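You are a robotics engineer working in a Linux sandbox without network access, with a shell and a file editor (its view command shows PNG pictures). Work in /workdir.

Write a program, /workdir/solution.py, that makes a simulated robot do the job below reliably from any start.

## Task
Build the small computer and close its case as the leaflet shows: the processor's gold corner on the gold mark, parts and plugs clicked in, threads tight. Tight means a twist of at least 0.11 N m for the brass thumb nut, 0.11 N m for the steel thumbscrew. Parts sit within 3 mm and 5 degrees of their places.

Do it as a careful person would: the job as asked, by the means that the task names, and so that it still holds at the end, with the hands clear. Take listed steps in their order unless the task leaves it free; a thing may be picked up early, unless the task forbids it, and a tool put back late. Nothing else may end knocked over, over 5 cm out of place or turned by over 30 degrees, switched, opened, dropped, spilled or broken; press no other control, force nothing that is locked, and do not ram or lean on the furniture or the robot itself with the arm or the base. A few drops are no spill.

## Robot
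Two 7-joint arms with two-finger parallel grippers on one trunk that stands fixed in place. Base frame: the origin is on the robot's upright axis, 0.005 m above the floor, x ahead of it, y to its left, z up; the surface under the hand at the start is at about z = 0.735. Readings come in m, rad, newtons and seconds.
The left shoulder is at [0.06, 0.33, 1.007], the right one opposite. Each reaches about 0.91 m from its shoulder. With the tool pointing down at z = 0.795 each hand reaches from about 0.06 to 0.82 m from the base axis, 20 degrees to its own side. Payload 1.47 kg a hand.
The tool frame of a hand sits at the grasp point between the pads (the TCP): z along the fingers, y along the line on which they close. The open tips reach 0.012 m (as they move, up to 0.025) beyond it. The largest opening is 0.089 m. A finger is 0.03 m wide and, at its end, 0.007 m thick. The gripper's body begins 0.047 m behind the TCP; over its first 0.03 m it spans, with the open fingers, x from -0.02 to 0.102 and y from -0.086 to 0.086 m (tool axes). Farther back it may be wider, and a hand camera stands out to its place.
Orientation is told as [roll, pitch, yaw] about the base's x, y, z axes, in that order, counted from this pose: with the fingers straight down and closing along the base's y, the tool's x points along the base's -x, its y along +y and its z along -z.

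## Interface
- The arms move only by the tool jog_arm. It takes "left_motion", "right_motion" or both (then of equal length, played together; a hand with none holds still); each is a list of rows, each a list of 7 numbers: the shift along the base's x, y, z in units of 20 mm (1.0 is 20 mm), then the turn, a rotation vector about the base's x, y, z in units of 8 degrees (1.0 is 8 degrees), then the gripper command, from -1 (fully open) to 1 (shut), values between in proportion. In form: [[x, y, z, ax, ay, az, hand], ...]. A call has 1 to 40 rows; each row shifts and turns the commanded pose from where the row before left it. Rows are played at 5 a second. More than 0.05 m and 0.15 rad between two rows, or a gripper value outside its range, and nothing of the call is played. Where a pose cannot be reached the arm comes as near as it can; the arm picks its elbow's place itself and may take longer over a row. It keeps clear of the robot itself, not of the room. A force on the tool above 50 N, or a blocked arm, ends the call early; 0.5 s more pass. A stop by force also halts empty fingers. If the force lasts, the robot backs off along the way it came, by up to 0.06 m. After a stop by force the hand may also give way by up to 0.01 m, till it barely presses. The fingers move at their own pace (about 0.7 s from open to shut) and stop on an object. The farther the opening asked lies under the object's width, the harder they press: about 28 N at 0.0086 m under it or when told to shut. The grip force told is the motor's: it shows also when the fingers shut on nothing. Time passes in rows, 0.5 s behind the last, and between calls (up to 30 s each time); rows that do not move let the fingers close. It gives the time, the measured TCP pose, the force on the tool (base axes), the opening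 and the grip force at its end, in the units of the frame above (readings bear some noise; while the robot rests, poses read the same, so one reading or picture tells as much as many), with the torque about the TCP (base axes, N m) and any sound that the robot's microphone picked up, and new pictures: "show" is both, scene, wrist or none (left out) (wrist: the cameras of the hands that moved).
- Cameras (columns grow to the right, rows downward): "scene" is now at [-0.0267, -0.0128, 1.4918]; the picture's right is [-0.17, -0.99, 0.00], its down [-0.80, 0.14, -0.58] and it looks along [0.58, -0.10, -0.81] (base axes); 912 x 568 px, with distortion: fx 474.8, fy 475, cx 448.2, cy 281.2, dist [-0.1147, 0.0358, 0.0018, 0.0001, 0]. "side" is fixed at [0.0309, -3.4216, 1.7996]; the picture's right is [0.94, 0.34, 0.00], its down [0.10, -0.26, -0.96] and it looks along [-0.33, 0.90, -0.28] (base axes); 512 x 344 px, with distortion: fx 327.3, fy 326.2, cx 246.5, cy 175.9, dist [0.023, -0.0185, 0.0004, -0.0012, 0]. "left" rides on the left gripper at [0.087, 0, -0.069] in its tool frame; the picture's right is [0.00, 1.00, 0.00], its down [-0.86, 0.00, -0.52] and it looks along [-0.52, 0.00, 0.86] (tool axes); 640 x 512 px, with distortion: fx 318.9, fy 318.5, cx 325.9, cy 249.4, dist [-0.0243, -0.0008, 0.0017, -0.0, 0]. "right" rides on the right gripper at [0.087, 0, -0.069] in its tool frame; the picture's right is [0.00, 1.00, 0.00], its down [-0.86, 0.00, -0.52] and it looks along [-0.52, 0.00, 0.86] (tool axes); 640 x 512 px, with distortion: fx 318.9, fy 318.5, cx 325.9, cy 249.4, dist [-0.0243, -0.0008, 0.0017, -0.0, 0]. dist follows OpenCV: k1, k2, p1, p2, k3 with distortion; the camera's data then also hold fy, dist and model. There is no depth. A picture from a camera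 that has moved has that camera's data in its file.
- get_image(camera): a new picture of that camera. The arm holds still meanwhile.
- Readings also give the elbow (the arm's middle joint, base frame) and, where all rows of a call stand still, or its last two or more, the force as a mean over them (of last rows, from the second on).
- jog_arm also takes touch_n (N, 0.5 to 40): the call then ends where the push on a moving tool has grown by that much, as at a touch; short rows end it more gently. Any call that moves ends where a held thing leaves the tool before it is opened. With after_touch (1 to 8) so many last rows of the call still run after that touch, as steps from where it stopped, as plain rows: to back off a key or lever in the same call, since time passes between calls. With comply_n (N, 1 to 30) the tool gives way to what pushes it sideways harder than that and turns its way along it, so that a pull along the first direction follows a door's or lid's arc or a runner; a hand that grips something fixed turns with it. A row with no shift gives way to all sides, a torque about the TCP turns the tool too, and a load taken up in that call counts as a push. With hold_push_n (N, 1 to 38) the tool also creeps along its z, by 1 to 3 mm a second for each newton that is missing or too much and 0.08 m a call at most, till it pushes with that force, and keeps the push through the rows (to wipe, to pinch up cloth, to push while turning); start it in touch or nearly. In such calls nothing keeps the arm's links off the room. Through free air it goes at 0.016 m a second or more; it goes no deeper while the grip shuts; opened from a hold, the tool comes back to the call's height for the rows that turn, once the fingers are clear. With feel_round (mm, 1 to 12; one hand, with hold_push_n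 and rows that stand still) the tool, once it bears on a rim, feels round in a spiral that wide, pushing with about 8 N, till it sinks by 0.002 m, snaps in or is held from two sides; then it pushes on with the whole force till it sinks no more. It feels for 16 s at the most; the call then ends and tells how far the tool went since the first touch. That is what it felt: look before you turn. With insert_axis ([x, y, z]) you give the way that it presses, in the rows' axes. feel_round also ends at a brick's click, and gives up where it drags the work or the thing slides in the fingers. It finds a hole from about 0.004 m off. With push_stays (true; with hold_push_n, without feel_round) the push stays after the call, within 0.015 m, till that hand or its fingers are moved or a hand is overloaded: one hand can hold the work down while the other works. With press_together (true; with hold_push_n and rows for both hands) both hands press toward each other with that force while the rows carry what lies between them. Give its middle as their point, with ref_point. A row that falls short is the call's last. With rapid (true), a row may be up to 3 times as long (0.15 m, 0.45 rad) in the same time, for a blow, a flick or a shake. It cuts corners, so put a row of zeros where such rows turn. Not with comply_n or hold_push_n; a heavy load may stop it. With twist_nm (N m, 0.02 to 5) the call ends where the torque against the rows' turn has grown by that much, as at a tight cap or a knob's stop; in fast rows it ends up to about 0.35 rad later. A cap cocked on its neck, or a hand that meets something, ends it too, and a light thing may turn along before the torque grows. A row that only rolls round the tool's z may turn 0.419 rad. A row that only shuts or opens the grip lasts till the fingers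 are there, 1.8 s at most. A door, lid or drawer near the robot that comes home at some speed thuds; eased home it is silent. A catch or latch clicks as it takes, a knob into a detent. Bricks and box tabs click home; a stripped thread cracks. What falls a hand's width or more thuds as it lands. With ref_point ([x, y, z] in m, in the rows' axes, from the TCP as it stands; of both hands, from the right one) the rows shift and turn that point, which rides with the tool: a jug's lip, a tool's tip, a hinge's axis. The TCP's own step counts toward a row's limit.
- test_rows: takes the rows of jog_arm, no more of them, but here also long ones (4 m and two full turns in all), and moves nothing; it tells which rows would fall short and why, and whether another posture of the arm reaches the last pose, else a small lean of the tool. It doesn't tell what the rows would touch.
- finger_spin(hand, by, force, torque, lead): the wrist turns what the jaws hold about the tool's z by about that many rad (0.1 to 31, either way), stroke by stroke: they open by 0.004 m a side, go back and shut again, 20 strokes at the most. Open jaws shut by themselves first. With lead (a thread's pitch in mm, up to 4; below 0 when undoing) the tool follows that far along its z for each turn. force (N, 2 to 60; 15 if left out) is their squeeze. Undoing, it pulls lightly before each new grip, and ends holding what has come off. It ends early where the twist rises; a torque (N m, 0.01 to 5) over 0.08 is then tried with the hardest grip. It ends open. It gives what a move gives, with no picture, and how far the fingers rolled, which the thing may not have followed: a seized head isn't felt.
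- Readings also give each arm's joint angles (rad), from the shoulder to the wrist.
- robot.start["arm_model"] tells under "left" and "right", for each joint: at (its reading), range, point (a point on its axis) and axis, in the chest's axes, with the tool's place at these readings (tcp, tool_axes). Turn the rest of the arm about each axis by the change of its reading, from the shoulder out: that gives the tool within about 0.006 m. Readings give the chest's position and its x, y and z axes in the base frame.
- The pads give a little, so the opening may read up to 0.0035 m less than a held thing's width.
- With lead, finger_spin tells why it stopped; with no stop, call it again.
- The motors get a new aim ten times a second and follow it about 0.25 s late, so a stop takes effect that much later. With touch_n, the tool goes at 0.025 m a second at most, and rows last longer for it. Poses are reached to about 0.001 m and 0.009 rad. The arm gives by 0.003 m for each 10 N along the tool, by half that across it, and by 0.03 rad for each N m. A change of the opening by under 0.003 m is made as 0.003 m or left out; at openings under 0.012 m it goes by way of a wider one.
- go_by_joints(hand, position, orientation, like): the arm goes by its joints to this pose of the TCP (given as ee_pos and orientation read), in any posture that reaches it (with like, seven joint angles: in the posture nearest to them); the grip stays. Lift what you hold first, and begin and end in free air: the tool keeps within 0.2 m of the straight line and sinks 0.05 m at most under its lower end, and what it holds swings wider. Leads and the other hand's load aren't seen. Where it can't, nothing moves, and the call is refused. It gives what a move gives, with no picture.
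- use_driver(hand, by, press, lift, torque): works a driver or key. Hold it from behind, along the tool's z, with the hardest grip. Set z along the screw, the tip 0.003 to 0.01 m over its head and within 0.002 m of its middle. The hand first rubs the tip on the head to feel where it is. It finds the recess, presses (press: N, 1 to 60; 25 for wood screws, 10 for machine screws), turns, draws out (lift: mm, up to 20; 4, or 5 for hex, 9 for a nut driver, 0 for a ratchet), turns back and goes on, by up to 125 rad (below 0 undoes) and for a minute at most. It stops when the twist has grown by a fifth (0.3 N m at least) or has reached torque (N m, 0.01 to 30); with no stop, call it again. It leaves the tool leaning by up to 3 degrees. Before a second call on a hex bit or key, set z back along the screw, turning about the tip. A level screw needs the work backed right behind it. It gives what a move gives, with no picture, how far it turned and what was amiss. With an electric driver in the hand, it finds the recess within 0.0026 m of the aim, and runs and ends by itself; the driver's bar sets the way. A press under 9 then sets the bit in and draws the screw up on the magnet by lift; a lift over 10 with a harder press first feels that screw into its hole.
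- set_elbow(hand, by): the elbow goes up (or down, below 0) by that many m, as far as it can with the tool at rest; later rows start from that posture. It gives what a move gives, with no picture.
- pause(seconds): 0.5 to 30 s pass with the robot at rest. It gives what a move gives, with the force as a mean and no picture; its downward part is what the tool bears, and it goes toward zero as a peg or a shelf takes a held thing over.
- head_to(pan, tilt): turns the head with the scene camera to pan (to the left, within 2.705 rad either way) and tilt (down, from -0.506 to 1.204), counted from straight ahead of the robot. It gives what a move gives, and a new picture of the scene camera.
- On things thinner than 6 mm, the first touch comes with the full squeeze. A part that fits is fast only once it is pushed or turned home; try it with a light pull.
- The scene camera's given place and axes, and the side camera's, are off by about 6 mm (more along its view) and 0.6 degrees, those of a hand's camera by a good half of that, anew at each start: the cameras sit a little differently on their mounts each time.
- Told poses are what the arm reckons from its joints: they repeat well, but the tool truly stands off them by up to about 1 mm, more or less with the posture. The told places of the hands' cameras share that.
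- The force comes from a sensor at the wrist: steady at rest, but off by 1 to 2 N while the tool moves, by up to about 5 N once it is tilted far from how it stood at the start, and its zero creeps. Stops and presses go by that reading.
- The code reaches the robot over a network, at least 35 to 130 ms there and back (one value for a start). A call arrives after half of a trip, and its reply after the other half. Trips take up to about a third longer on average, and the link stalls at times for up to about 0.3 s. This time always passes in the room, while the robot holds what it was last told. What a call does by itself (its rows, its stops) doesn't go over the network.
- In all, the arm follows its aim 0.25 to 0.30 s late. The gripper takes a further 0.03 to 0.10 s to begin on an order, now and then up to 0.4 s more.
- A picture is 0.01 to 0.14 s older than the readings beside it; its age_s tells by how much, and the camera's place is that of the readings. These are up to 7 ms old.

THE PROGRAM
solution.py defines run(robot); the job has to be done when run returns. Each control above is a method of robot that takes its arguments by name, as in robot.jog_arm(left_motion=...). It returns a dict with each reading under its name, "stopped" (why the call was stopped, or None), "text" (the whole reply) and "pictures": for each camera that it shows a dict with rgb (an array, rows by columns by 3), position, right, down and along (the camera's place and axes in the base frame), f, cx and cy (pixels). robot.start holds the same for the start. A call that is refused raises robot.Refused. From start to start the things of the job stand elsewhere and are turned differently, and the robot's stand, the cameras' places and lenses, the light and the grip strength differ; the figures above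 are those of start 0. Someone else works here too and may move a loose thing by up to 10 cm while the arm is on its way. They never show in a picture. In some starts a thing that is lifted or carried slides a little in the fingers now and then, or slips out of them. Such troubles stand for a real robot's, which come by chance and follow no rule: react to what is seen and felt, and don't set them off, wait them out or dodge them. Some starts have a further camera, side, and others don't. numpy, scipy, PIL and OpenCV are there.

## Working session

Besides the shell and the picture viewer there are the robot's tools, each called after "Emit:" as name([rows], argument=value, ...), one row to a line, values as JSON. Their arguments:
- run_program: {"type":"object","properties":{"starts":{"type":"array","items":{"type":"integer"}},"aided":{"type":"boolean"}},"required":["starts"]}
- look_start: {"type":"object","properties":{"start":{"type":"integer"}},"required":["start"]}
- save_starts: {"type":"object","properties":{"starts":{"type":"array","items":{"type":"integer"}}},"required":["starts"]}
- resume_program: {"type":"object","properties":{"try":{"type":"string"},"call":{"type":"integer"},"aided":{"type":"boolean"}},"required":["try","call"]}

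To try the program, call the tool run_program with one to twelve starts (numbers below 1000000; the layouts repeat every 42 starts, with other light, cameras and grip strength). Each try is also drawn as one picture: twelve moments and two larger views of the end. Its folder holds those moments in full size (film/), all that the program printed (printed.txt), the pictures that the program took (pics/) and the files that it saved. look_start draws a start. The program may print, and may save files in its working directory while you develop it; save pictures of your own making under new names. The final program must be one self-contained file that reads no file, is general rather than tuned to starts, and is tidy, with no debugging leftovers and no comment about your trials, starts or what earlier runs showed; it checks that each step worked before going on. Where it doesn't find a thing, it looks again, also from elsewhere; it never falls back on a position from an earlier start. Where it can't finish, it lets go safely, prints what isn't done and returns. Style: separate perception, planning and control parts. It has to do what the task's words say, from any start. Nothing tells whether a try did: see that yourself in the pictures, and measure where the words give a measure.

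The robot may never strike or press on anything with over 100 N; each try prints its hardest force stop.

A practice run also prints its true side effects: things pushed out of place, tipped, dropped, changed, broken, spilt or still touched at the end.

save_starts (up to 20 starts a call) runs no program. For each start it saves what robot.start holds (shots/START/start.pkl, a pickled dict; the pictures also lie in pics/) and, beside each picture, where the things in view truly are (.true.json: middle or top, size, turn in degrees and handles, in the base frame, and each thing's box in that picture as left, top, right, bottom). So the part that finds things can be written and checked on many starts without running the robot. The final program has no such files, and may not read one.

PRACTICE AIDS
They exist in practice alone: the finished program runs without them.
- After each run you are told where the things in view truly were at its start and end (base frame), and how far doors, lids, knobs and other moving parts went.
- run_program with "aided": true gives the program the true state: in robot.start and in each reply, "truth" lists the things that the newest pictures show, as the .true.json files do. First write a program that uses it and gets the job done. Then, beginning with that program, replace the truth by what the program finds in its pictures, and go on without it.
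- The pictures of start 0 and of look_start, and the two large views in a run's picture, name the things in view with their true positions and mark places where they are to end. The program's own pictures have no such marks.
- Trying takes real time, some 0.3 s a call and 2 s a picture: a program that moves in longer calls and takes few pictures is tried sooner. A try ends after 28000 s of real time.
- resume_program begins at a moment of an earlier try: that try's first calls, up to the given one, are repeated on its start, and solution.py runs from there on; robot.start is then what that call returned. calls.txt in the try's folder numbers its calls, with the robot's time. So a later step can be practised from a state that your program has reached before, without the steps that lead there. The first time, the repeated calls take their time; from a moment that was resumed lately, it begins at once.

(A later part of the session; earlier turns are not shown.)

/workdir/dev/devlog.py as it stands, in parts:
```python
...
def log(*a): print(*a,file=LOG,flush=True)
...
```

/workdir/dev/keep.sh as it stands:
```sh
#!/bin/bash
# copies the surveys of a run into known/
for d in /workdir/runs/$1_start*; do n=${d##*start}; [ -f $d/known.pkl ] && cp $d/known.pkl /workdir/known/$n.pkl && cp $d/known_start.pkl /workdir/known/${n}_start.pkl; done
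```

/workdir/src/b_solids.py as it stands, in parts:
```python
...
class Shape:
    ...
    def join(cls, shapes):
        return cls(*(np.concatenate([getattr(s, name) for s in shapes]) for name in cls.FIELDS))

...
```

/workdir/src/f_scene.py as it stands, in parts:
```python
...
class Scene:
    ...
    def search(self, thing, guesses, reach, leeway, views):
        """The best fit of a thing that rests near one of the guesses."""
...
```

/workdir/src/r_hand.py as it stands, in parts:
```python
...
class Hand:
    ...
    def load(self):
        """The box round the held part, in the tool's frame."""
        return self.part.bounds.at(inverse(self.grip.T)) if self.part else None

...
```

Emit:
run_program(starts=[22,23,24,25,26,27,28,29,30,31])

```text
start 22: the program ran to its end; ended at 2348 s after 1215 calls; force stops 0; side effects: none; picture: runs/018_start22/film.png
truly, at the start (base frame, m): black case hood middle [0.471, -0.513, 0.818], turned -99.0 degrees; square processor middle [0.394, 0.015, 0.76], turned -103.0 degrees; low fan cooler middle [0.465, 0.264, 0.761], turned -67.0 degrees; blue memory module middle [0.714, 0.355, 0.763], turned -126.0 degrees; blue memory module middle [0.692, 0.324, 0.763], turned -126.0 degrees; green network card middle [0.664, 0.284, 0.784], turned -126.0 degrees; red sound card middle [0.637, 0.247, 0.784], turned -126.0 degrees; solid-state disk middle [0.531, 0.396, 0.796], turned -92.0 degrees; solid-state disk middle [0.491, 0.397, 0.796], turned -92.0 degrees; solid-state disk middle [0.451, 0.398, 0.796], turned -92.0 degrees; clock cell middle [0.382, -0.041, 0.755], turned -103.0 degrees; brass thumb nut middle [0.387, 0.098, 0.749], turned -180.0 degrees; brass thumb nut middle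 [0.32, -0.04, 0.749], turned -140.0 degrees; orange heat sink middle [0.543, 0.181, 0.751], turned 78.0 degrees; white case fan middle [0.632, 0.143, 0.771], turned -115.0 degrees; black power plug middle [0.557, -0.24, 0.793], turned 77.0 degrees
truly, at the end (base frame, m): black case hood middle [0.534, -0.085, 0.824], turned -102.0 degrees; low fan cooler middle [0.541, -0.034, 0.788], turned -102.0 degrees; blue memory module middle [0.524, -0.108, 0.775], turned -103.0 degrees; green network card middle [0.623, 0.04, 0.796], turned -103.0 degrees; red sound card middle [0.615, 0.001, 0.796], turned -103.0 degrees; white case fan middle [0.636, -0.081, 0.822], turned -102.0 degrees; steel thumbscrew middle [0.651, -0.031, 0.868], turned -144.0 degrees; steel thumbscrew middle [0.617, -0.184, 0.868], turned -116.0 degrees; disk holder middle [0.49, 0.397, 0.756], turned -91.0 degrees
The computer is built and its case is closed.

start 23: the program ran to its end; ended at 2000 s after 1081 calls; force stops 0; side effects: none; picture: runs/018_start23/film.png
truly, at the start (base frame, m): black case hood middle [0.536, -0.355, 0.814], turned 28.0 degrees; square processor middle [0.3, 0.129, 0.756], turned -87.0 degrees; low fan cooler middle [0.299, 0.314, 0.757], turned -81.0 degrees; blue memory module middle [0.49, 0.482, 0.759], turned -88.0 degrees; blue memory module middle [0.491, 0.444, 0.759], turned -88.0 degrees; green network card middle [0.494, 0.395, 0.78], turned -88.0 degrees; red sound card middle [0.496, 0.349, 0.78], turned -88.0 degrees; solid-state disk middle [0.363, 0.423, 0.792], turned -109.0 degrees; solid-state disk middle [0.325, 0.436, 0.792], turned -109.0 degrees; solid-state disk middle [0.287, 0.449, 0.792], turned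 -109.0 degrees; clock cell middle [0.303, 0.072, 0.751], turned -87.0 degrees; brass thumb nut middle [0.271, -0.017, 0.745], turned 180.0 degrees; brass thumb nut middle [0.338, -0.022, 0.746], turned 164.0 degrees; orange heat sink middle [0.318, 0.221, 0.747], turned 76.0 degrees; white case fan middle [0.629, 0.294, 0.75], turned -129.0 degrees; black power plug middle [0.546, -0.123, 0.789], turned 93.0 degrees
truly, at the end (base frame, m): black case hood middle [0.536, -0.355, 0.814], turned 28.0 degrees; low fan cooler middle [0.477, 0.072, 0.784], turned -87.0 degrees; blue memory module middle [0.48, -0.003, 0.771], turned -87.0 degrees; blue memory module middle [0.479, 0.02, 0.771], turned -87.0 degrees; green network card middle [0.537, 0.165, 0.792], turned -88.0 degrees; red sound card middle [0.539, 0.125, 0.792], turned -87.0 degrees; solid-state disk middle [0.363, 0.423, 0.792], turned -109.0 degrees; solid-state disk middle [0.325, 0.436, 0.792], turned -109.0 degrees; solid-state disk middle [0.287, 0.449, 0.792], turned -109.0 degrees; clock cell middle [0.393, 0.091, 0.763], turned -88.0 degrees; brass thumb nut middle [0.521, 0.074, 0.793], turned 21.0 degrees; brass thumb nut middle [0.433, 0.07, 0.793], turned 77.0 degrees; orange heat sink middle [0.416, 0.145, 0.765], turned -88.0 degrees; white case fan middle [0.581, 0.051, 0.818], turned -87.0 degrees; black power plug middle [0.5, -0.087, 0.812], turned 125.0 degrees; red data plug middle [0.424, -0.034, 0.77], turned 91.0 degrees
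Gave up, as the fingers have no room to take the power plug.
Not done: power plug, rear disk, middle disk, front disk, hood, left thumbscrew, right thumbscrew.

start 24: the program ran to its end; ended at 2893 s after 1386 calls; force stops 0; side effects: none; picture: runs/018_start24/film.png
truly, at the start (base frame, m): black case hood middle [0.614, -0.364, 0.81], turned -177.0 degrees; square processor middle [0.325, 0.111, 0.753], turned -78.0 degrees; low fan cooler middle [0.321, 0.317, 0.754], turned -89.0 degrees; blue memory module middle [0.44, 0.514, 0.756], turned -73.0 degrees; blue memory module middle [0.451, 0.478, 0.756], turned -73.0 degrees; green network card middle [0.467, 0.431, 0.777], turned -73.0 degrees; red sound card middle [0.481, 0.388, 0.777], turned -73.0 degrees; solid-state disk middle [0.309, 0.469, 0.789], turned -70.0 degrees; solid-state disk middle [0.272, 0.455, 0.789], turned -70.0 degrees; solid-state disk middle [0.234, 0.442, 0.789], turned -70.0 degrees; clock cell middle [0.336, 0.055, 0.748], turned -78.0 degrees; brass thumb nut middle [0.27, 0.071, 0.74], turned 77.0 degrees; brass thumb nut middle [0.407, -0.192, 0.742], turned -148.0 degrees; orange heat sink middle [0.322, 0.238, 0.744], turned -71.0 degrees; white case fan middle [0.578, 0.293, 0.747], turned -174.0 degrees; black power plug middle [0.608, -0.098, 0.786], turned 102.0 degrees
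truly, at the end (base frame, m): black case hood middle [0.523, 0.034, 0.816], turned -78.0 degrees; low fan cooler middle [0.508, 0.084, 0.781], turned 102.0 degrees; blue memory module middle [0.524, 0.009, 0.768], turned -78.0 degrees; green network card middle [0.552, 0.185, 0.789], turned -78.0 degrees; red sound card middle [0.561, 0.146, 0.789], turned -78.0 degrees; clock cell middle [0.422, 0.089, 0.761], turned 102.0 degrees; orange heat sink middle [0.436, 0.146, 0.762], turned -78.0 degrees; white case fan middle [0.614, 0.08, 0.815], turned -78.0 degrees; steel thumbscrew middle [0.64, -0.021, 0.861], turned 129.0 degrees; steel thumbscrew middle [0.607, 0.131, 0.861], turned 110.0 degrees; card holder middle [0.461, 0.447, 0.748], turned -73.0 degrees; disk holder middle [0.271, 0.455, 0.749], turned -70.0 degrees
The computer is built and its case is closed.

start 25: the program ran to its end; ended at 2346 s after 1239 calls; force stops 0; side effects: none; picture: runs/018_start25/film.png
truly, at the start (base frame, m): black case hood middle [0.525, -0.473, 0.82], turned -160.0 degrees; square processor middle [0.38, 0.055, 0.762], turned -94.0 degrees; low fan cooler middle [0.465, 0.186, 0.763], turned -11.0 degrees; blue memory module middle [0.627, 0.37, 0.765], turned -89.0 degrees; blue memory module middle [0.628, 0.332, 0.765], turned -89.0 degrees; green network card middle [0.631, 0.283, 0.786], turned -89.0 degrees; red sound card middle [0.631, 0.237, 0.786], turned -89.0 degrees; solid-state disk middle [0.499, 0.373, 0.798], turned -91.0 degrees; solid-state disk middle [0.459, 0.374, 0.798], turned -91.0 degrees; solid-state disk middle [0.419, 0.375, 0.798], turned -91.0 degrees; clock cell middle [0.376, -0.002, 0.757], turned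 -94.0 degrees; brass thumb nut middle [0.424, -0.016, 0.751], turned -16.0 degrees; brass thumb nut middle [0.321, -0.102, 0.751], turned 146.0 degrees; orange heat sink middle [0.689, 0.17, 0.753], turned -17.0 degrees; white case fan middle [0.554, 0.159, 0.773], turned -120.0 degrees; black power plug middle [0.596, -0.223, 0.795], turned 86.0 degrees
truly, at the end (base frame, m): black case hood middle [0.549, -0.075, 0.826], turned -94.0 degrees; low fan cooler middle [0.549, -0.022, 0.79], turned -94.0 degrees; red sound card middle [0.616, 0.023, 0.798], turned -94.0 degrees; steel thumbscrew middle [0.657, -0.003, 0.87], turned -163.0 degrees; steel thumbscrew middle [0.647, -0.159, 0.87], turned -73.0 degrees; disk holder middle [0.459, 0.374, 0.758], turned -92.0 degrees
The computer is built and its case is closed.

start 26: the program crashed; ended at 1661 s after 803 calls; force stops 0; side effects: none; picture: runs/018_start26/film.png
truly, at the start (base frame, m): black case hood middle [0.454, -0.475, 0.811], turned -34.0 degrees; square processor middle [0.328, 0.062, 0.754], turned -99.0 degrees; low fan cooler middle [0.371, 0.281, 0.755], turned 85.0 degrees; blue memory module middle [0.619, 0.374, 0.757], turned -78.0 degrees; blue memory module middle [0.627, 0.337, 0.757], turned -78.0 degrees; green network card middle [0.639, 0.29, 0.778], turned -78.0 degrees; red sound card middle [0.649, 0.245, 0.778], turned -78.0 degrees; solid-state disk middle [0.488, 0.406, 0.79], turned -69.0 degrees; solid-state disk middle [0.45, 0.392, 0.79], turned -69.0 degrees; solid-state disk middle [0.413, 0.378, 0.79], turned -69.0 degrees; clock cell middle [0.319, 0.006, 0.749], turned -99.0 degrees; brass thumb nut middle [0.322, -0.166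, 0.742], turned 173.0 degrees; brass thumb nut middle [0.34, -0.129, 0.754], turned -17.0 degrees; orange heat sink middle [0.319, 0.2, 0.745], turned -138.0 degrees; white case fan middle [0.679, 0.043, 0.748], turned -13.0 degrees; black power plug middle [0.518, -0.234, 0.787], turned 81.0 degrees
truly, at the end (base frame, m): black case hood middle [0.454, -0.475, 0.811], turned -34.0 degrees; square processor middle [0.49, -0.029, 0.76], turned -99.0 degrees; low fan cooler middle [0.49, -0.029, 0.782], turned 82.0 degrees; blue memory module middle [0.619, 0.374, 0.757], turned -78.0 degrees; blue memory module middle [0.627, 0.337, 0.757], turned -78.0 degrees; green network card middle [0.639, 0.29, 0.778], turned -78.0 degrees; red sound card middle [0.649, 0.245, 0.778], turned -78.0 degrees; solid-state disk middle [0.488, 0.406, 0.79], turned -69.0 degrees; solid-state disk middle [0.45, 0.392, 0.79], turned -69.0 degrees; solid-state disk middle [0.413, 0.378, 0.79], turned -69.0 degrees; clock cell middle [0.412, 0.007, 0.761], turned -99.0 degrees; brass thumb nut middle [0.534, -0.036, 0.79], turned -144.0 degrees; brass thumb nut middle [0.447, -0.022, 0.79], turned 111.0 degrees; orange heat sink middle [0.356, 0.125, 0.745], turned -116.0 degrees; white case fan middle [0.679, 0.043, 0.748], turned -13.0 degrees; black power plug middle [0.519, -0.234, 0.787], turned 81.0 degrees
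Traceback (most recent call last):
  File "solution.py", line 2361, in run
    persist(builder.install, part)
    ~~~~~~~^^^^^^^^^^^^^^^^^^^^^^^
  File "solution.py", line 2348, in persist
    return skill(*arguments)
  File "solution.py", line 2401, in install
    TAG[0]=part.name.replace(' ','-'); log('PART',part.name,'cpu %.0f'%time.process_time()); return ins(B,part)
                                                                                                    ~~~^^^^^^^^
  File "solution.py", line 2327, in install
    self.bring_in(part)
    ~~~~~~~~~~~~~^^^^^^
  File "solution.py", line 2320, in bring_in
    return self.put_in(stance)
           ~~~~~~~~~~~^^^^^^^^
  File "solution.py", line 2279, in put_in
    self.line_up(hand, place)
    ~~~~~~~~~~~~^^^^^^^^^^^^^
  File "solution.py", line 2143, in line_up
    watcher.swing(*self.planner.route_to_watch(hand))
                   ~~~~~~~~~~~~~~~~~~~~~~~~~~~^^^^^^
  File "solution.py", line 1660, in route_to_watch
    foot = part.T @ shift(z=part.depth / 2)
           ^^^^^^
AttributeError: 'NoneType' object has no attribute 'T'

start 27: the program ran to its end; ended at 2694 s after 1342 calls; force stops 0; side effects: none; picture: runs/018_start27/film.png
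truly, at the start (base frame, m): black case hood middle [0.532, -0.452, 0.814], turned 176.0 degrees; square processor middle [0.308, 0.088, 0.756], turned -94.0 degrees; low fan cooler middle [0.384, 0.221, 0.758], turned -78.0 degrees; blue memory module middle [0.63, 0.328, 0.76], turned -97.0 degrees; blue memory module middle [0.625, 0.29, 0.76], turned -97.0 degrees; green network card middle [0.62, 0.242, 0.781], turned -97.0 degrees; red sound card middle [0.614, 0.196, 0.781], turned -97.0 degrees; solid-state disk middle [0.458, 0.394, 0.793], turned -101.0 degrees; solid-state disk middle [0.419, 0.402, 0.793], turned -101.0 degrees; solid-state disk middle [0.38, 0.41, 0.793], turned -101.0 degrees; clock cell middle [0.304, 0.031, 0.752], turned -94.0 degrees; brass thumb nut middle [0.253, -0.019, 0.745], turned -137.0 degrees; brass thumb nut middle [0.324, 0.152, 0.745], turned -103.0 degrees; orange heat sink middle [0.277, 0.216, 0.748], turned 31.0 degrees; white case fan middle [0.579, 0.478, 0.75], turned -81.0 degrees; black power plug middle [0.521, -0.193, 0.79], turned 86.0 degrees
truly, at the end (base frame, m): black case hood middle [0.478, -0.043, 0.82], turned -95.0 degrees; low fan cooler middle [0.477, 0.009, 0.785], turned -95.0 degrees; green network card middle [0.549, 0.094, 0.792], turned -95.0 degrees; red sound card middle [0.546, 0.054, 0.792], turned -95.0 degrees; solid-state disk middle [0.374, -0.16, 0.8], turned -95.0 degrees; solid-state disk middle [0.404, -0.162, 0.8], turned 85.0 degrees; solid-state disk middle [0.434, -0.165, 0.8], turned 85.0 degrees; steel thumbscrew middle [0.574, -0.129, 0.865], turned 46.0 degrees; steel thumbscrew middle [0.586, 0.027, 0.865], turned 163.0 degrees; disk holder middle [0.418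, 0.402, 0.753], turned -100.0 degrees
The computer is built and its case is closed.

start 28: the program ran to its end; ended at 2428 s after 1245 calls; force stops 0; side effects: none; picture: runs/018_start28/film.png
truly, at the start (base frame, m): black case hood middle [0.566, -0.413, 0.825], turned -109.0 degrees; square processor middle [0.307, 0.108, 0.767], turned -87.0 degrees; low fan cooler middle [0.368, 0.418, 0.769], turned -78.0 degrees; blue memory module middle [0.522, 0.582, 0.771], turned -85.0 degrees; blue memory module middle [0.526, 0.544, 0.771], turned -85.0 degrees; green network card middle [0.532, 0.496, 0.792], turned -85.0 degrees; red sound card middle [0.536, 0.45, 0.792], turned -85.0 degrees; solid-state disk middle [0.385, 0.524, 0.804], turned -108.0 degrees; solid-state disk middle [0.347, 0.537, 0.804], turned -108.0 degrees; solid-state disk middle [0.309, 0.549, 0.804], turned -108.0 degrees; clock cell middle [0.31, 0.051, 0.763], turned -87.0 degrees; brass thumb nut middle [0.292, 0.185, 0.756], turned 98.0 degrees; brass thumb nut middle [0.282, 0.282, 0.756], turned -7.0 degrees; orange heat sink middle [0.346, 0.321, 0.759], turned -132.0 degrees; white case fan middle [0.576, 0.339, 0.761], turned 21.0 degrees; black power plug middle [0.549, -0.052, 0.8], turned 91.0 degrees
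truly, at the end (base frame, m): black case hood middle [0.488, 0.092, 0.831], turned -89.0 degrees; low fan cooler middle [0.483, 0.144, 0.796], turned 92.0 degrees; green network card middle [0.545, 0.236, 0.803], turned -89.0 degrees; red sound card middle [0.546, 0.196, 0.803], turned -88.0 degrees; solid-state disk middle [0.428, -0.034, 0.811], turned -89.0 degrees; solid-state disk middle [0.458, -0.034, 0.811], turned -89.0 degrees; clock cell middle [0.399, 0.165, 0.776], turned -88.0 degrees; white case fan middle [0.586, 0.121, 0.829], turned -89.0 degrees; steel thumbscrew middle [0.593, 0.017, 0.875], turned -98.0 degrees; steel thumbscrew middle [0.589, 0.173, 0.875], turned -34.0 degrees; disk holder middle [0.347, 0.537, 0.764], turned -108.0 degrees; card holder middle [0.529, 0.512, 0.762], turned -84.0 degrees
The computer is built and its case is closed.

start 29: the program ran to its end; ended at 334 s after 139 calls; force stops 0; side effects: none; picture: runs/018_start29/film.png
truly, at the start (base frame, m): black case hood middle [0.659, -0.184, 0.812], turned -1.0 degrees; square processor middle [0.345, 0.232, 0.754], turned -83.0 degrees; low fan cooler middle [0.526, 0.712, 0.756], turned 101.0 degrees; blue memory module middle [0.501, 0.596, 0.758], turned -89.0 degrees; blue memory module middle [0.501, 0.558, 0.758], turned -89.0 degrees; green network card middle [0.504, 0.509, 0.778], turned -90.0 degrees; red sound card middle [0.504, 0.463, 0.778], turned -90.0 degrees; solid-state disk middle [0.361, 0.554, 0.791], turned -82.0 degrees; solid-state disk middle [0.321, 0.549, 0.791], turned -82.0 degrees; solid-state disk middle [0.281, 0.543, 0.791], turned -82.0 degrees; clock cell middle [0.352, 0.175, 0.749], turned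 -83.0 degrees; brass thumb nut middle [0.315, 0.006, 0.743], turned 29.0 degrees; brass thumb nut middle [0.44, 0.36, 0.743], turned 152.0 degrees; orange heat sink middle [0.543, 0.386, 0.746], turned -138.0 degrees; white case fan middle [0.313, 0.4, 0.748], turned 3.0 degrees; black power plug middle [0.588, -0.001, 0.787], turned 97.0 degrees
truly, at the end (base frame, m): black case hood middle [0.659, -0.184, 0.812], turned -1.0 degrees; low fan cooler middle [0.526, 0.712, 0.756], turned 101.0 degrees; blue memory module middle [0.501, 0.558, 0.758], turned -89.0 degrees; green network card middle [0.504, 0.509, 0.778], turned -90.0 degrees; red sound card middle [0.504, 0.463, 0.778], turned -90.0 degrees; solid-state disk middle [0.361, 0.554, 0.791], turned -82.0 degrees; solid-state disk middle [0.321, 0.549, 0.791], turned -82.0 degrees; solid-state disk middle [0.281, 0.543, 0.791], turned -82.0 degrees; clock cell middle [0.352, 0.175, 0.749], turned -83.0 degrees; brass thumb nut middle [0.315, 0.006, 0.743], turned 29.0 degrees; brass thumb nut middle [0.44, 0.36, 0.743], turned 152.0 degrees; orange heat sink middle [0.543, 0.386, 0.746], turned -138.0 degrees; white case fan middle [0.313, 0.4, 0.748], turned 3.0 degrees; steel thumbscrew middle [0.367, -0.144, 0.744], turned 70.0 degrees; steel thumbscrew middle [0.393, -0.209, 0.744], turned 9.0 degrees; disk holder middle [0.321, 0.549, 0.751], turned -82.0 degrees
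Gave up, as the fingers have no room to take the processor.
Not done: processor, cooler, rear thumb nut, front thumb nut, clock cell, heat sink, left memory module, right memory module, sound card, network card, case fan, data plug, power plug, rear disk, middle disk, front disk, hood, left thumbscrew, right thumbscrew.

start 30: the program ran to its end; ended at 3635 s after 1799 calls; force stops 0; side effects: none; picture: runs/018_start30/film.png
truly, at the start (base frame, m): black case hood middle [0.678, -0.297, 0.812], turned -178.0 degrees; square processor middle [0.321, 0.14, 0.754], turned -87.0 degrees; low fan cooler middle [0.359, 0.325, 0.756], turned -87.0 degrees; blue memory module middle [0.588, 0.439, 0.758], turned -104.0 degrees; blue memory module middle [0.579, 0.402, 0.758], turned -104.0 degrees; green network card middle [0.569, 0.354, 0.779], turned -104.0 degrees; red sound card middle [0.558, 0.309, 0.779], turned -104.0 degrees; solid-state disk middle [0.39, 0.419, 0.791], turned -85.0 degrees; solid-state disk middle [0.351, 0.416, 0.791], turned -85.0 degrees; solid-state disk middle [0.311, 0.413, 0.791], turned -85.0 degrees; clock cell middle [0.325, 0.083, 0.75], turned -87.0 degrees; brass thumb nut middle [0.272, -0.11, 0.741], turned 76.0 degrees; brass thumb nut middle [0.35, 0.042, 0.746], turned -133.0 degrees; orange heat sink middle [0.275, 0.497, 0.746], turned 32.0 degrees; white case fan middle [0.391, 0.251, 0.748], turned -19.0 degrees; black power plug middle [0.571, -0.109, 0.788], turned 93.0 degrees
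truly, at the end (base frame, m): black case hood middle [0.507, 0.033, 0.818], turned -86.0 degrees; low fan cooler middle [0.5, 0.085, 0.783], turned 94.0 degrees; green network card middle [0.557, 0.18, 0.79], turned -86.0 degrees; red sound card middle [0.56, 0.14, 0.79], turned -86.0 degrees; white case fan middle [0.604, 0.067, 0.816], turned -86.0 degrees; steel thumbscrew middle [0.615, -0.037, 0.867], turned -105.0 degrees; steel thumbscrew middle [0.604, 0.119, 0.863], turned -52.0 degrees; disk holder middle [0.35, 0.416, 0.751], turned -86.0 degrees; card holder middle [0.555, 0.301, 0.749], turned -86.0 degrees
Gave up, as the fingers have no room to take the right thumbscrew.
Not done: right thumbscrew.

start 31: the program ran to its end; ended at 2868 s after 1445 calls; force stops 0; side effects: none; picture: runs/018_start31/film.png
truly, at the start (base frame, m): black case hood middle [0.446, -0.47, 0.823], turned -176.0 degrees; square processor middle [0.377, 0.131, 0.765], turned -98.0 degrees; low fan cooler middle [0.55, 0.562, 0.767], turned -104.0 degrees; blue memory module middle [0.646, 0.418, 0.769], turned -96.0 degrees; blue memory module middle [0.642, 0.38, 0.769], turned -96.0 degrees; green network card middle [0.639, 0.331, 0.79], turned -96.0 degrees; red sound card middle [0.634, 0.285, 0.79], turned -96.0 degrees; solid-state disk middle [0.502, 0.428, 0.802], turned -102.0 degrees; solid-state disk middle [0.463, 0.437, 0.802], turned -102.0 degrees; solid-state disk middle [0.424, 0.446, 0.802], turned -102.0 degrees; clock cell middle [0.369, 0.075, 0.761], turned -98.0 degrees; brass thumb nut middle [0.445, 0.315, 0.754], turned -155.0 degrees; brass thumb nut middle [0.61, -0.248, 0.754], turned 80.0 degrees; orange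 heat sink middle [0.36, 0.216, 0.757], turned 121.0 degrees; white case fan middle [0.552, 0.206, 0.759], turned 19.0 degrees; black power plug middle [0.562, -0.177, 0.798], turned 83.0 degrees
truly, at the end (base frame, m): black case hood middle [0.527, -0.026, 0.829], turned -97.0 degrees; low fan cooler middle [0.529, 0.027, 0.794], turned -97.0 degrees; green network card middle [0.604, 0.108, 0.801], turned -98.0 degrees; red sound card middle [0.599, 0.068, 0.801], turned -98.0 degrees; solid-state disk middle [0.418, -0.137, 0.809], turned -98.0 degrees; solid-state disk middle [0.447, -0.141, 0.809], turned -98.0 degrees; solid-state disk middle [0.477, -0.145, 0.809], turned 82.0 degrees; white case fan middle [0.627, -0.012, 0.827], turned -97.0 degrees; steel thumbscrew middle [0.638, 0.039, 0.873], turned -74.0 degrees; steel thumbscrew middle [0.618, -0.116, 0.873], turned -42.0 degrees; disk holder middle [0.463, 0.437, 0.762], turned -102.0 degrees; card holder middle [0.639, 0.348, 0.76], turned -95.0 degrees
The computer is built and its case is closed.
```

```bash
cd /workdir; dev/keep.sh 018; cat > dev/sum.py <<'E'
import sys,glob,re,collections
for f in sorted(glob.glob(f'/workdir/runs/{sys.argv[1]}_start*/log.txt')):
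    part='survey'; ev=collections.OrderedDict()
    for i,l in enumerate(open(f),1):
        k=None
        if l.startswith('PART'): part=l[5:].split(' cpu')[0]
        elif l.startswith('FAILED'): k=l.strip().split('Failed: ')[-1][:45]
        elif 'UNLIKE' in l: k='UNLIKE'
        elif 'NOWATCH' in l: k='NOWATCH'
        elif l.startswith('  set aside'): k='aside'
        elif l.startswith('  draw'): k='draw'
        elif l.startswith('REFUSED'): k='refused'
        elif l.startswith('  spots') and part!='survey': k='search'
        elif re.search('thud|pop|crack',l): k=re.search('thud|pop|crack',l)[0]
        if k: ev.setdefault((part,k),[]).append(i)
    print(f.split('/')[-2][4:],'; '.join(f'{p}: {k}'+(f' x{len(v)}' if len(v)>1 else '')+f' @{v[0]}' for (p,k),v in ev.items()))
E
python3 dev/sum.py 018; grep -h "^calibrate" runs/018_start*/log.txt | grep -v "touch \[\]" | sed 's/.*touch/touch/' | cut -c1-70
```

```text
start22 survey: UNLIKE x2 @21; cooler: UNLIKE @149; rear thumb nut: the rear thumb nut did not go into its seat @235; heat sink: the heat sink did not go into its seat @661; left thumbscrew: UNLIKE @1334; right thumbscrew: UNLIKE @1504
start23 survey: UNLIKE x4 @7; cooler: UNLIKE x4 @169; cooler: search x2 @171; cooler: the cooler was not found @184; front thumb nut: UNLIKE @455; front thumb nut: the fingers missed it @467; front thumb nut: search @474; front thumb nut: refused @494; network card: UNLIKE @957; power plug: the power plug is not fast in its seat @1271; power plug: search x17 @1278; power plug: UNLIKE x6 @1291; power plug: the fingers met something @1315; power plug: the fingers have no room to take the power pl x8 @1358; power plug: refused @1455
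start24 survey: UNLIKE @12; cooler: refused x4 @161; cooler: the left arm was stopped on its way @168; rear thumb nut: the fingers have no room to take the rear thu x3 @197; rear thumb nut: search x3 @204; rear thumb nut: UNLIKE @238; front thumb nut: UNLIKE x4 @413; front thumb nut: the fingers met something x6 @419; front thumb nut: search x8 @427; front thumb nut: refused @561; right memory module: UNLIKE x4 @945; right memory module: it could not be told where the right memory m @952; sound card: UNLIKE @1020; network card: UNLIKE x2 @1076; rear disk: UNLIKE @1369; rear disk: refused x2 @1381; middle disk: refused x2 @1438; front disk: refused x2 @1486; right thumbscrew: refused @1760; right thumbscrew: the right thumbscrew did not go into its seat @1787
start25 front thumb nut: UNLIKE @386; front thumb nut: refused @399; sound card: UNLIKE @801; front disk: UNLIKE @1238; hood: aside @1278; left thumbscrew: search x2 @1321; right thumbscrew: UNLIKE @1557
start26 survey: UNLIKE x2 @6; processor: UNLIKE @126; cooler: refused x2 @163; rear thumb nut: the fingers met something @200; rear thumb nut: search @206; rear thumb nut: refused x2 @227; front thumb nut: UNLIKE x3 @418; front thumb nut: search x21 @420; front thumb nut: the front thumb nut was not found x2 @490; front thumb nut: the fingers met something x2 @688; front thumb nut: refused x2 @871; front thumb nut: the left arm was stopped on its way @873; clock cell: UNLIKE x2 @1057; heat sink: thud @1109
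start27 survey: UNLIKE @26; processor: it slipped out of the fingers @140; processor: search @148; cooler: UNLIKE @166; heat sink: aside @619; heat sink: search @630; case fan: refused @981; data plug: UNLIKE @1043; power plug: the power plug did not go into its seat @1219; hood: aside @1435; hood: refused x4 @1444; hood: the right arm was stopped on its way x2 @1448; hood: search @1464
start28 survey: UNLIKE x2 @13; cooler: refused @159; rear thumb nut: UNLIKE x2 @185; front thumb nut: refused @374; clock cell: UNLIKE @556; heat sink: refused @594; sound card: UNLIKE @772; network card: UNLIKE @873; case fan: refused @902; power plug: UNLIKE @1005; hood: the hood did not go into its seat @1284; right thumbscrew: the right thumbscrew did not go into its seat @1543
start29 survey: UNLIKE x4 @12; processor: UNLIKE x2 @111; processor: refused x2 @122; processor: FAILED Refused: it found no way there; nothin @126; processor: search x10 @144; processor: the fingers have no room to take the processo x9 @174
start30 processor: the processor is not fast in its seat @145; processor: search @152; cooler: refused x2 @173; rear thumb nut: refused @229; clock cell: UNLIKE @587; heat sink: search x3 @618; heat sink: UNLIKE @630; heat sink: refused x3 @639; heat sink: the heat sink stuck aslant in its seat @682; heat sink: pop @686; heat sink: aside @687; left memory module: search @806; case fan: UNLIKE @1104; rear disk: UNLIKE x2 @1320; rear disk: refused x4 @1331; rear disk: the left arm was stopped on its way @1335; middle disk: refused @1391; hood: search @1500; left thumbscrew: refused @1554; right thumbscrew: UNLIKE x10 @1733; right thumbscrew: the right thumbscrew is not fast in its seat @2076; right thumbscrew: search x24 @2082; right thumbscrew: the fingers missed it @2221; right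 thumbscrew: the right thumbscrew is caught @2249; right thumbscrew: the right thumbscrew was not found x5 @2291; right thumbscrew: the fingers have no room to take the right th x2 @2533
start31 survey: UNLIKE @9; rear thumb nut: thud @196; rear thumb nut: it slipped out of the fingers @197; rear thumb nut: UNLIKE @199; rear thumb nut: the left arm was stopped on its way @200; rear thumb nut: search @205; front thumb nut: UNLIKE x2 @388; front thumb nut: refused @398; heat sink: aside x3 @620; heat sink: search x4 @631; heat sink: UNLIKE x5 @650; heat sink: refused x3 @692; heat sink: the right arm was stopped on its way @696; heat sink: the heat sink is not fast in its seat @780; right memory module: UNLIKE @985; case fan: refused @1169; data plug: the left hand was stopped on its way @1252; front disk: UNLIKE @1533; left thumbscrew: UNLIKE x2 @1629; right thumbscrew: UNLIKE x2 @1786; right thumbscrew: the left arm has no free way @1792; right thumbscrew: search x2 @1798
touch [-0.3  -0.67] rms 1.05 [ 0.25 -0.09 -0.29  0.3   0.62  0.12 -0.0
touch [-0.21  0.39] rms 0.49 [ 0.02  0.02  0.2   0.16 -0.06 -0.07  2.1
touch [-0.04  0.03] rms 0.52 [ 0.05  0.04  0.02  0.13 -0.1  -0.12  1.8
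touch [-0.24 -0.35] rms 0.61 [ 0.02  0.02 -0.24  0.37 -0.46  0.03  2.2
touch [-0.73  0.09] rms 0.72 [ 0.17 -0.01 -0.15 -0.15 -0.06 -0.15  3.4
touch [ 0.04 -0.35] rms 0.72 [ 0.19 -0.04 -0.11  0.33  0.55 -0.02 -1.9
touch [-0.16  0.07] rms 0.54 [ 0.04  0.07  0.1  -0.15 -0.14 -0.01  1.9
touch [-0.27 -0.48] rms 0.52 [  0.05   0.01  -0.29   0.1   -0.34  -0.0
touch [-0.45 -0.02] rms 0.63 [ 0.13  0.04 -0.12  0.13 -0.04 -0.01  4.1
touch [-0.13 -0.45] rms 0.55 [ 0.12 -0.   -0.16  0.12 -0.23  0.07 -1.0
```

View /workdir/runs/018_start22/film.png

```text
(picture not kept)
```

```bash
cd /workdir && cat > dev/l.sh <<'E'
#!/bin/bash
# l.sh run start from to [width]
sed -n "$3,$4p" /workdir/runs/$1_start$2/log.txt | sed 's/  */ /g; s/\[ /[/g; s/ \]/]/g; s/stopped in row [0-9]* ([a-z]* hand)://; s/touch_n/tn/' | cut -c1-${5:-150}
E
chmod +x dev/l.sh; dev/l.sh 018 29 108 176 200 | grep -v "swept"; cat runs/018_start*/log.txt | grep -o "UNLIKE': \[.*\]" | python3 -c "
import sys,numpy as np
a=np.array([eval(l.split(': ')[1]) for l in sys.stdin]); m=np.abs(a).max(1); print(len(a),np.sort(m).round(2))"; grep -c "go_ " runs/018_start*/log.txt | cut -d: -f2 | tr '\n' ' '
```

```text
 #56 t=131.0 L jog p [432.7 161.1 835.9] err [-0.7 -0.2 -0.1] F [0. -0.1 -0.4] w 0.0 
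 #57 t=132.2 L jog p [433.1 161.1 836.2] err [-0.3 -0.2 0.2] F [0. -0.4 -0.4] w 56.0 
 #58 t=134.2 L go_ p [502.9 204.6 949.5] err [0.2 0.2 -0.5] F [0.1 0.2 0.] w 56.0 
 #59 t=137.2 L go_ p [345.6 231.8 903.] err [0.4 -0.5 0.3] F [0. 0.4 -0.2] w 56.0 {'UNLIKE': [-0.1, 0.11, 0.18, 0.01, -0.14, -0.02, 0.16]}
 #60 t=138.5 L go_ p [345.3 232.4 832.5] err [0.1 0.1 -0.2] F [0.1 0.6 0.6] w 56.0 
 follow tray near 0.63 far 0.63 c 0.70 n 382 moved [-0.11 -0.4 0. 0. 0. -0.06]
 follow processor near 0.60 far 0.65 c 0.69 n 253 moved [0.17 0.06 0.22 0.01 0. -0.08]
 #62 t=139.6 L jog p [345.7 232.2 812.7] err [0.2 0.2 -0.2] F [-0.1 -0.2 0.] w 56.0 
 #63 t=142.1 L jog {'tn': 6} p [345.8 232.1 777.8] err [0.3 0.1 -0.1] F [-0.1 0.1 0.1] w 56.0 
 #64 t=143.1 L jog p [345.9 232. 777.8] err [0.4 -0. -0.1] F [-0.2 0.2 0.2] w 37.6 
 #65 t=145.1 L jog {'tn': 14} p [345.7 231.9 807.9] err [0.2 -0.1 -0.] F [-0.1 0. -0.3] w 37.6 
 seat cost 0.04 open 55.9 [505.7 189. 783.5 -180. 0.1 6.9]
 #66 t=145.9 L jog p [345.4 232. 827.8] err [-0.1 -0. -0.1] F [0.1 0.1 -0.6] w 37.6 
 #67 t=147.2 L go_ p [345.4 232.1 897.6] err [-0. -0.1 -0.1] F [0. 0.4 -0.6] w 37.6 
REFUSED left go_by_joints [-0.86 0.1 1.26 2.21 3.02 -0.9 -2.55] {'hand': array('left', dtype='<U4'), 'position': array([0.54, 0.21, 0.95]), 'orientation': array([0.44, 0.52, -2.91]), 'like': array([-0
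 #68 t=154.0 L jog p [538.1 210.9 946.] err [0.8 0.6 -0.3] F [0.2 -0.1 -0.3] w 37.6 
REFUSED left go_by_joints [-1.15 0.74 1.77 2.2 1.89 -0.68 -1.74] {'hand': array('left', dtype='<U4'), 'position': array([0.51, 0.19, 0.84]), 'orientation': array([-0. , -0. , -3.02]), 'like': array([0
 #69 t=156.1 L jog p [593.9 143.6 869.5] err [88.1 -45.4 24.8] F [-0.1 -0.2 -0.2] w 0.0  the held thing left the tool 
FAILED Refused: it found no way there; nothing moved

The above exception was the direct cause of the following exception:

<run_path>.Failed: the robot refused a move: it found no way there; nothing moved

During handling of the above exception, another exception occurred:

<run_path>.Failed: it slipped out of the fingers
PART processor cpu 49
 #70 t=157.1 L jog p [593.7 143.3 919.7] err [-0.2 -0.3 0.2] F [0.1 0.3 0.1] w 0.0 
 #71 t=160.7 L go_ p [518.3 62.1 996.6] err [0.7 0.2 0.2] F [-0.1 0. -0.4] w 0.0 {'UNLIKE': [-0.24, -0.0, 0.24, 0.0, 0.01, -0.0, -0.01]}
 #73 t=162.0 L go_ p [517.7 205.4 996.] err [0.1 0.1 -0.4] F [-0.2 -0.2 0.] w 0.0 
search tray (0.15 s0.20 c0.45 n292 [468. 66.])
search tray (0.64 s0.68 c0.64 n369 [359. 111.]) (0.16 s0.21 c0.45 n290 [467. 78.]) (0.15 s0.22 c0.38 n262 [486. 49.])
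 at home processor s0.30 c0.73 n109 [-1.93 -0.81 0.61 0.36 -0.27 -0.06]
 spots [([297, -84], 0.07), ([286, 4], 0.06), ([232, 460], 0.06), ([686, -2], 0.06), ([324, -314], 0.05)]
search processor (0.18 s0.16 c0.84 n100 [273. 25.]) (0.16 s0.17 c0.66 n172 [283. -106.]) (0.08 s0.24 c0.53 n32 [212. 478.])
search processor (0.07 s0.20 c0.05 n127 [282. -105.]) (0.06 s0.49 c0.03 n31 [213. 468.]) (0.02 s0.06 c0.02 n62 [275. 24.])
search processor (0.50 s0.41 c0.93 n110 [358. 155.]) (0.38 s0.51 c0.45 n227 [443. 259.]) (0.30 s0.28 c0.76 n98 [385. 156.])
 settle processor 0.58 0.59 [-1.07 0.17 0.03 0. -0.01 0.06] [-0.1 0.23 -0.87 -0.73 -2.89 -0.93]
 orient [0. 0. 0. 0.]
 pick right 2 cost 0.85 width 38.0 open 46.8 [359.5 153.2 765.1 179.1 4.7 -86.2]
 #75 t=170.2 R jog p [400.1 -429.6 1129.7] err [0.1 0.4 -0.3] F [-0.5 -0.4 -0.2] w 47.2 
 #76 t=172.6 R go_ p [398. -231.9 1045.6] err [-0.2 0.3 -0.2] F [0.1 -0.4 0.6] w 47.2 
 #77 t=175.8 R go_ p [360.9 148.4 840.9] err [0.2 -0.4 1.] F [0.5 -0.5 0.5] w 47.2 
 #78 t=176.7 R jog p [361. 148.3 819.9] err [0.3 -0.5 -0.] F [-0.2 -0.8 0.2] w 47.2 
 follow processor near 0.22 far 0.24 c 0.93 n 138 moved [-2.05 -1.17 -0.02 0. -0. 1.14]
 #80 t=178.4 R jog p [360.6 148.8 839.6] err [-0.1 0. -0.3] F [-0.2 -1. 0.8] w 47.2 
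 #81 t=180.9 R go_ p [399.2 -232.2 1045.5] err [0.3 -0.5 -0.2] F [-0.2 -0.6 0.6] w 47.2 
 #82 t=183.1 R go_ p [399.9 -430.3 1130.2] err [-0.1 -0.3 0.2] F [-0.4 -0.6 1.1] w 47.2 
 #83 t=184.9 L go_ p [270.5 82.9 996.2] err [0.2 -0.5 -0.3] F [-0.4 0.2 0.3] w 0.0 
 #85 t=187.4 L go_ p [340.4 -34. 1172.7] err [0.3 -0.3 0.6] F [0.3 -0.3 0.] w 0.0 
 #86 t=190.0 L go_ p [270.2 225.9 996.7] err [-0.1 -0.8 0.2] F [-0.2 -0.6 -0.2] w 0.0 
 spots [([416, 83], 0.09), ([382, -92], 0.06)]
search processor (0.09 s0.11 c0.51 n238 [396. 102.])
search processor (0.00 s0.00 c0.00 n0 [424. 80.])
search processor (0.76 s0.62 c0.93 n291 [358. 154.]) (0.16 s0.21 c0.49 n306 [391. 119.]) (0.09 s0.12 c0.45 n320 [396. 80.])
 settle processor 0.63 0.69 [-0.15 0.04 -0.03 0.04 0.02 -0.17] [-0.14 0.24 -0.63 0.22 0.6 -0.08]
 orient [0. 5.91 0. 0.]
FAILED <run_path>.Failed: the fingers have no room to take the processor
PART processor cpu 62
 #88 t=198.1 L go_ p [334.7 -39.8 1171.1] err [-0.1 -0.6 -0.3] F [-0.1 0.2 0.3] w 0.0 
94 [0.12 0.12 0.12 0.12 0.13 0.13 0.13 0.13 0.13 0.13 0.13 0.13 0.13 0.13
 0.13 0.13 0.13 0.13 0.13 0.13 0.13 0.13 0.14 0.14 0.14 0.14 0.14 0.14
 0.14 0.14 0.14 0.15 0.15 0.15 0.15 0.15 0.15 0.15 0.16 0.16 0.16 0.16
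 0.17 0.17 0.17 0.17 0.17 0.17 0.17 0.17 0.17 0.18 0.18 0.18 0.18 0.19
 0.19 0.19 0.2  0.2  0.2  0.2  0.2  0.21 0.21 0.21 0.21 0.21 0.22 0.22
 0.22 0.22 0.22 0.22 0.22 0.23 0.23 0.23 0.23 0.23 0.24 0.24 0.25 0.25
 0.27 0.27 0.27 0.28 0.32 0.34 0.39 0.51 0.99 1.53]
217 304 282 241 268 252 229 74 432 286 
```

```bash
cd /workdir && cat > /tmp/ref.py <<'E'
import glob,re,numpy as np,pickle
np.set_printoptions(precision=1,suppress=True,linewidth=200)
out=[]
for f in sorted(glob.glob('/workdir/runs/018_start*/log.txt')):
    L=open(f).read().split('\n')
    for i,l in enumerate(L):
        if l.startswith('REFUSED'):
            side=l.split()[1]; q=np.array(re.search(r'\[(.*?)\]',l)[1].split(),float); like=np.array(eval(re.search(r"'like': array\((\[.*?\])",l)[1]))
            o=[np.array(x.split(),float) for x in re.findall(r'\[([^\[\]]*)\]',l)[-2:]]
            n=L[i+1]; w=re.search(r' w (\S+)',n)[1]
            N=int(f.split('start')[1][:2]); out.append((N,side,q,like,o))
            print(N,i+1,side[0],q,like,'w',w,n.split(' w ')[1][5:40].strip())
pickle.dump(out,open('/tmp/ref.pkl','wb'))
E
python3 /tmp/ref.py | sed 's/  */ /g'
```

```text
Traceback (most recent call last):
  File "/tmp/ref.py", line 9, in <module>
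    o=[np.array(x.split(),float) for x in re.findall(r'\[([^\[\]]*)\]',l)[-2:]]
       ~~~~~~~~^^^^^^^^^^^^^^^^^
ValueError: could not convert string to float: '-0.183,'
```

```bash
cd /workdir && sed -i "s/np.array(x.split(),float) for x in re.findall/np.array(x.split(','),float) for x in re.findall/" /tmp/ref.py; python3 /tmp/ref.py | sed 's/  */ /g'; python3 - <<'E'
import pickle,numpy as np
print(np.array(pickle.load(open('/workdir/known/22_start.pkl','rb'))['arm_model']['left']['range']).T)
E
```

```text
23 494 l [-0.2 0.1 0.6 2.1 2.9 -0.9 -1.4] [-0.1 0.2 0.2 2.1 1.8 0.3 -1.6] w 8.0 
23 1455 r [-0.4 -0.5 0.5 1.7 0.4 -0.9 -0.8] [ 0.9 -1.1 0.1 2.7 2.9 -1.3 -2.1] w 0.0 
24 161 l [-1.5 -0.5 1.3 2.4 -2.5 -1. -0.7] [-0.6 -0.3 0.7 2.4 -1.3 -0.1 -0.1] w 58.0 
24 163 l [-1.2 -0.6 1.1 2.3 -1.7 -0.4 0.6] [ 0.3 -0.2 0.1 2.4 0. 0.9 0.6] w 58.0 
24 165 l [-1.8 -1.1 1.5 2. -2. -1.4 2.7] [ 0.3 0.3 0.2 2. -0.1 0.8 0.8] w 58.0 
24 173 l [-1.3 -0.8 0.8 1.6 -1.1 -0.6 2.5] [-0.7 -0.5 0.6 1.7 -0.7 -0. 1.9] w 58.0 
24 561 l [-0.5 -0.6 -0.1 2.5 -1.4 -0.2 0.9] [-0.1 -0.3 -0.2 2.3 0.1 0.7 -0.3] w 0.0 
24 1381 l [ 0.5 -0.3 -0.5 2.1 2.1 -0.6 -0.3] [ 0.6 0. -0.3 1.9 1.4 0. 0.6] w 6.8 
24 1383 l [ 0.4 0. -0.2 1.9 1.4 0. 0.6] [ 0.8 0.6 -0. 1.3 0. 1.3 2.5] w 6.8 
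24 1438 l [-1.8 -0.5 0.9 2.3 -2.7 -1.2 0.8] [-0.5 -0. 0.5 1.8 -1.4 0. 1.7] w 6.8 
24 1440 l [-1.9 -0.5 1.4 1.6 -1.7 -0.5 2.4] [ 0.7 0.5 0.1 1.4 -0.1 1.3 2.6] w 6.8 
24 1486 l [-2.1 -0.3 1.4 2.3 -2.7 -0.9 -2.2] [-1.1 -0.3 0.8 2. -1.6 -0.2 -0.3] w 6.8 
24 1488 l [-1.5 -0.6 1. 2. -1.4 -0.5 -0.1] [-0. -0.3 0.2 1.8 -0.4 0.6 1.7] w 6.8 
24 1760 r [0.4 0.4 0.2 1.4 0.9 1.4 0.9] [ 0.4 0.7 0.2 1.2 -0.1 1.3 -0.2] w 18.0 
25 399 l [ 0.8 0. -0.3 2.1 -0.3 0.4 1.7] [ 0.6 0.4 -0.7 2.4 -1.5 -0.8 0.7] w 8.4 
26 163 l [-1.3 0.3 1.8 2.1 2.8 -1.2 0.5] [-0.4 0.3 0.9 1.9 1.4 0. -1.1] w 58.0 
26 165 l [-0.5 0.4 1.1 1.9 1.3 -0. -1. ] [ 0.6 0.3 0.2 1.7 -0.1 1.2 -2.6] w 58.0 
26 227 r [ 0.9 -0.2 -0.2 2.4 2.9 -0.7 0.9] [ 0.9 0.1 -0.2 2.4 1.2 -0.7 -0.9] w 48.8 
26 229 r [ 0.9 0.1 -0.2 2.4 1.2 -0.7 -0.9] [ 0.9 0.5 -0.2 2.3 -0.5 -0.6 -2.8] w 48.8 
26 871 l [ 0.2 1.5 1.7 1.4 -1.2 2.1 0.9] [-0.1 0.3 0.1 1.9 0.8 1.6 -1.5] w 11.6 stopped in row 29 (left hand): the
26 894 r [ 0.2 -0.1 0.3 2.2 0.3 0.8 -3. ] [ 0.6 0.4 0.1 2.4 -0.3 -0.4 -3. ] w 8.0 {'hardest press of base, trunk or a
27 981 r [ 0.4 0.7 0.1 1.8 -1.8 -0.8 0.9] [ 0.8 0.2 -0.2 1.9 -0.2 0.8 0.8] w 60.3 
27 1444 r [-0.2 -0.4 -0.1 2. -0. 1.6 -0.3] [-1.4 0.2 1.4 2. -0.5 1.4 -0.1] w 34.9 
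27 1446 r [-0.2 0.1 0. 2. -0.3 1.4 -0.3] [-1.6 0.5 1.5 2. -0.6 1.2 0.3] w 34.9 stopped in row 2 (left hand): the a
27 1456 r [-0.5 -0.5 0.3 1.7 -2.9 -1.5 2.4] [-0.2 -1.2 0.1 2.8 -2.9 -1.2 2.9] w 0.0 {'right hand out of reach, approach
27 1462 r [-0.6 -1.2 0.2 2.7 -2.8 -1.3 2.5] [-0.2 -1.2 0.1 2.8 -2.9 -1.2 2.9] w 0.0 
28 159 l [ 0.8 0.3 -1.2 2.2 -2.8 -0.9 -0.4] [ 0.6 -0.2 -0.5 2.5 -1.1 0.2 0.1] w 58.0 
28 374 r [ 1. 1. 0.4 1. -0.4 1.3 -0. ] [ 1.1 0.6 -0.1 1.6 1.3 0.5 1.5] w 8.4 
28 594 l [ 1.5 0.4 -1.7 2.3 -2.7 -0.9 1.9] [ 1.2 -0.5 -0.9 2.4 -1. 0.7 0.6] w 32.1 
28 902 r [ 0.7 0.7 0.6 1.9 0.8 -0.5 2.3] [ 0.8 0.6 0. 1.1 -0.2 1.2 -2.3] w 60.1 
29 122 l [-0.9 0.1 1.3 2.2 3. -0.9 -2.5] [-0.2 -0.2 0.5 2.5 1.1 0.3 -0.6] w 37.6 
29 124 l [-1.1 0.7 1.8 2.2 1.9 -0.7 -1.7] [ 0.5 0.2 -0.2 2.2 0.1 0.8 0.4] w 0.0 topped in row 8 (left hand): the he
30 173 l [ 1.1 0.2 -1. 1.6 -3. -1.4 -1.4] [ 0.7 0.2 -0.3 1.8 -1.5 -0.1 -1.2] w 58.0 
30 175 l [ 0.9 0.2 -0.6 1.8 -1.5 -0.2 -1.2] [ 0.2 0.1 0.3 1.9 -0.1 1.1 -1. ] w 58.0 
30 229 r [ 0.7 0.8 -0.1 1.6 -1.7 -0.7 -0.5] [ 0.8 0.4 0.3 1.9 -1.7 0.6 -0.7] w 7.9 
30 639 l [ 1. 0.6 -2. 2.2 -2.6 -1.2 -2.3] [ 0.7 -0.1 -0.8 2.5 -0.7 0.2 -3. ] w 32.0 
30 641 l [ 1.1 0.7 -1.5 2.1 -2. -0.7 -1.5] [-0.6 0. 1. 2.4 -0. 0.7 -2.6] w 32.0 
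30 690 l [ 1.3 0.8 -1.4 1.7 -2.4 -1.4 -0.2] [ 1.1 0.7 -0.7 1.5 -1.2 0. -1.2] w 32.0 
30 1331 l [-1.7 -0.5 1. 2.2 -2.7 -1.3 0.7] [-0.5 -0. 0.6 1.9 -1.4 -0. 0. ] w 6.8 
30 1333 l [-1.7 -0.4 1.4 1.6 -1.7 -0.4 0.7] [ 0.7 0.5 0.1 1.5 -0.1 1.2 -0.7] w 6.8 {'left hand out of reach, approache
30 1339 l [-2.4 -0.8 1.1 0.5 -1.6 -1. 2.2] [-1.7 -0.5 0.8 0.8 -1.2 -0.5 1.5] w 6.8 
30 1341 l [-1.8 -0.5 0.8 0.7 -1.2 -0.5 1.6] [-0.9 -0.2 0.6 1. -0.8 0.1 0.8] w 6.8 
30 1391 l [ 1.2 -0. -1.2 2. -1.9 -0.2 -1.8] [ 1.1 -0.4 -0.6 2. -1.1 0.7 -1.3] w 6.8 
30 1554 r [ 1.2 0.3 -1.2 1.7 -2.8 -1.3 -1.5] [ 0.9 0.4 -0.5 1.8 -0.9 -0.4 -1.6] w 3.6 
31 398 l [ 0.2 -0.3 0. 2.9 -0.7 0.2 1.5] [-0.7 0.4 0.6 2.4 -1.7 -0.6 0.6] w 8.3 
31 692 r [ 1.5 0.9 -1. 2.1 -0.2 -1.2 2.3] [ 1.1 0.4 -0.4 1.8 -0.2 0.2 0. ] w 32.0 
31 694 r [ 1.2 1. -1.2 1. -2.1 -0.9 2.5] [ 0.7 0.6 0.1 1.6 -0.1 1. -2.1] w 32.0 {'right hand out of reach, approac
31 700 r [ 1. 1.3 -1.7 0.5 -1.6 -0.6 1.9] [ 1. 0.3 -0.7 1.4 -0.8 0.4 -0.5] w 32.0 
31 1169 l [-0.5 0.2 0.6 2.3 -0.3 0.2 -2.2] [-0.7 0.4 0.5 2.5 -1.5 -0.7 -1.2] w 60.1 
[[-3.05433 -2.02458 -3.05433 -0.05236 -3.05433 -1.65806 -3.05433]
 [ 3.05433  2.05949  3.05433  3.15905  3.05433  3.10669  3.05433]]
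```

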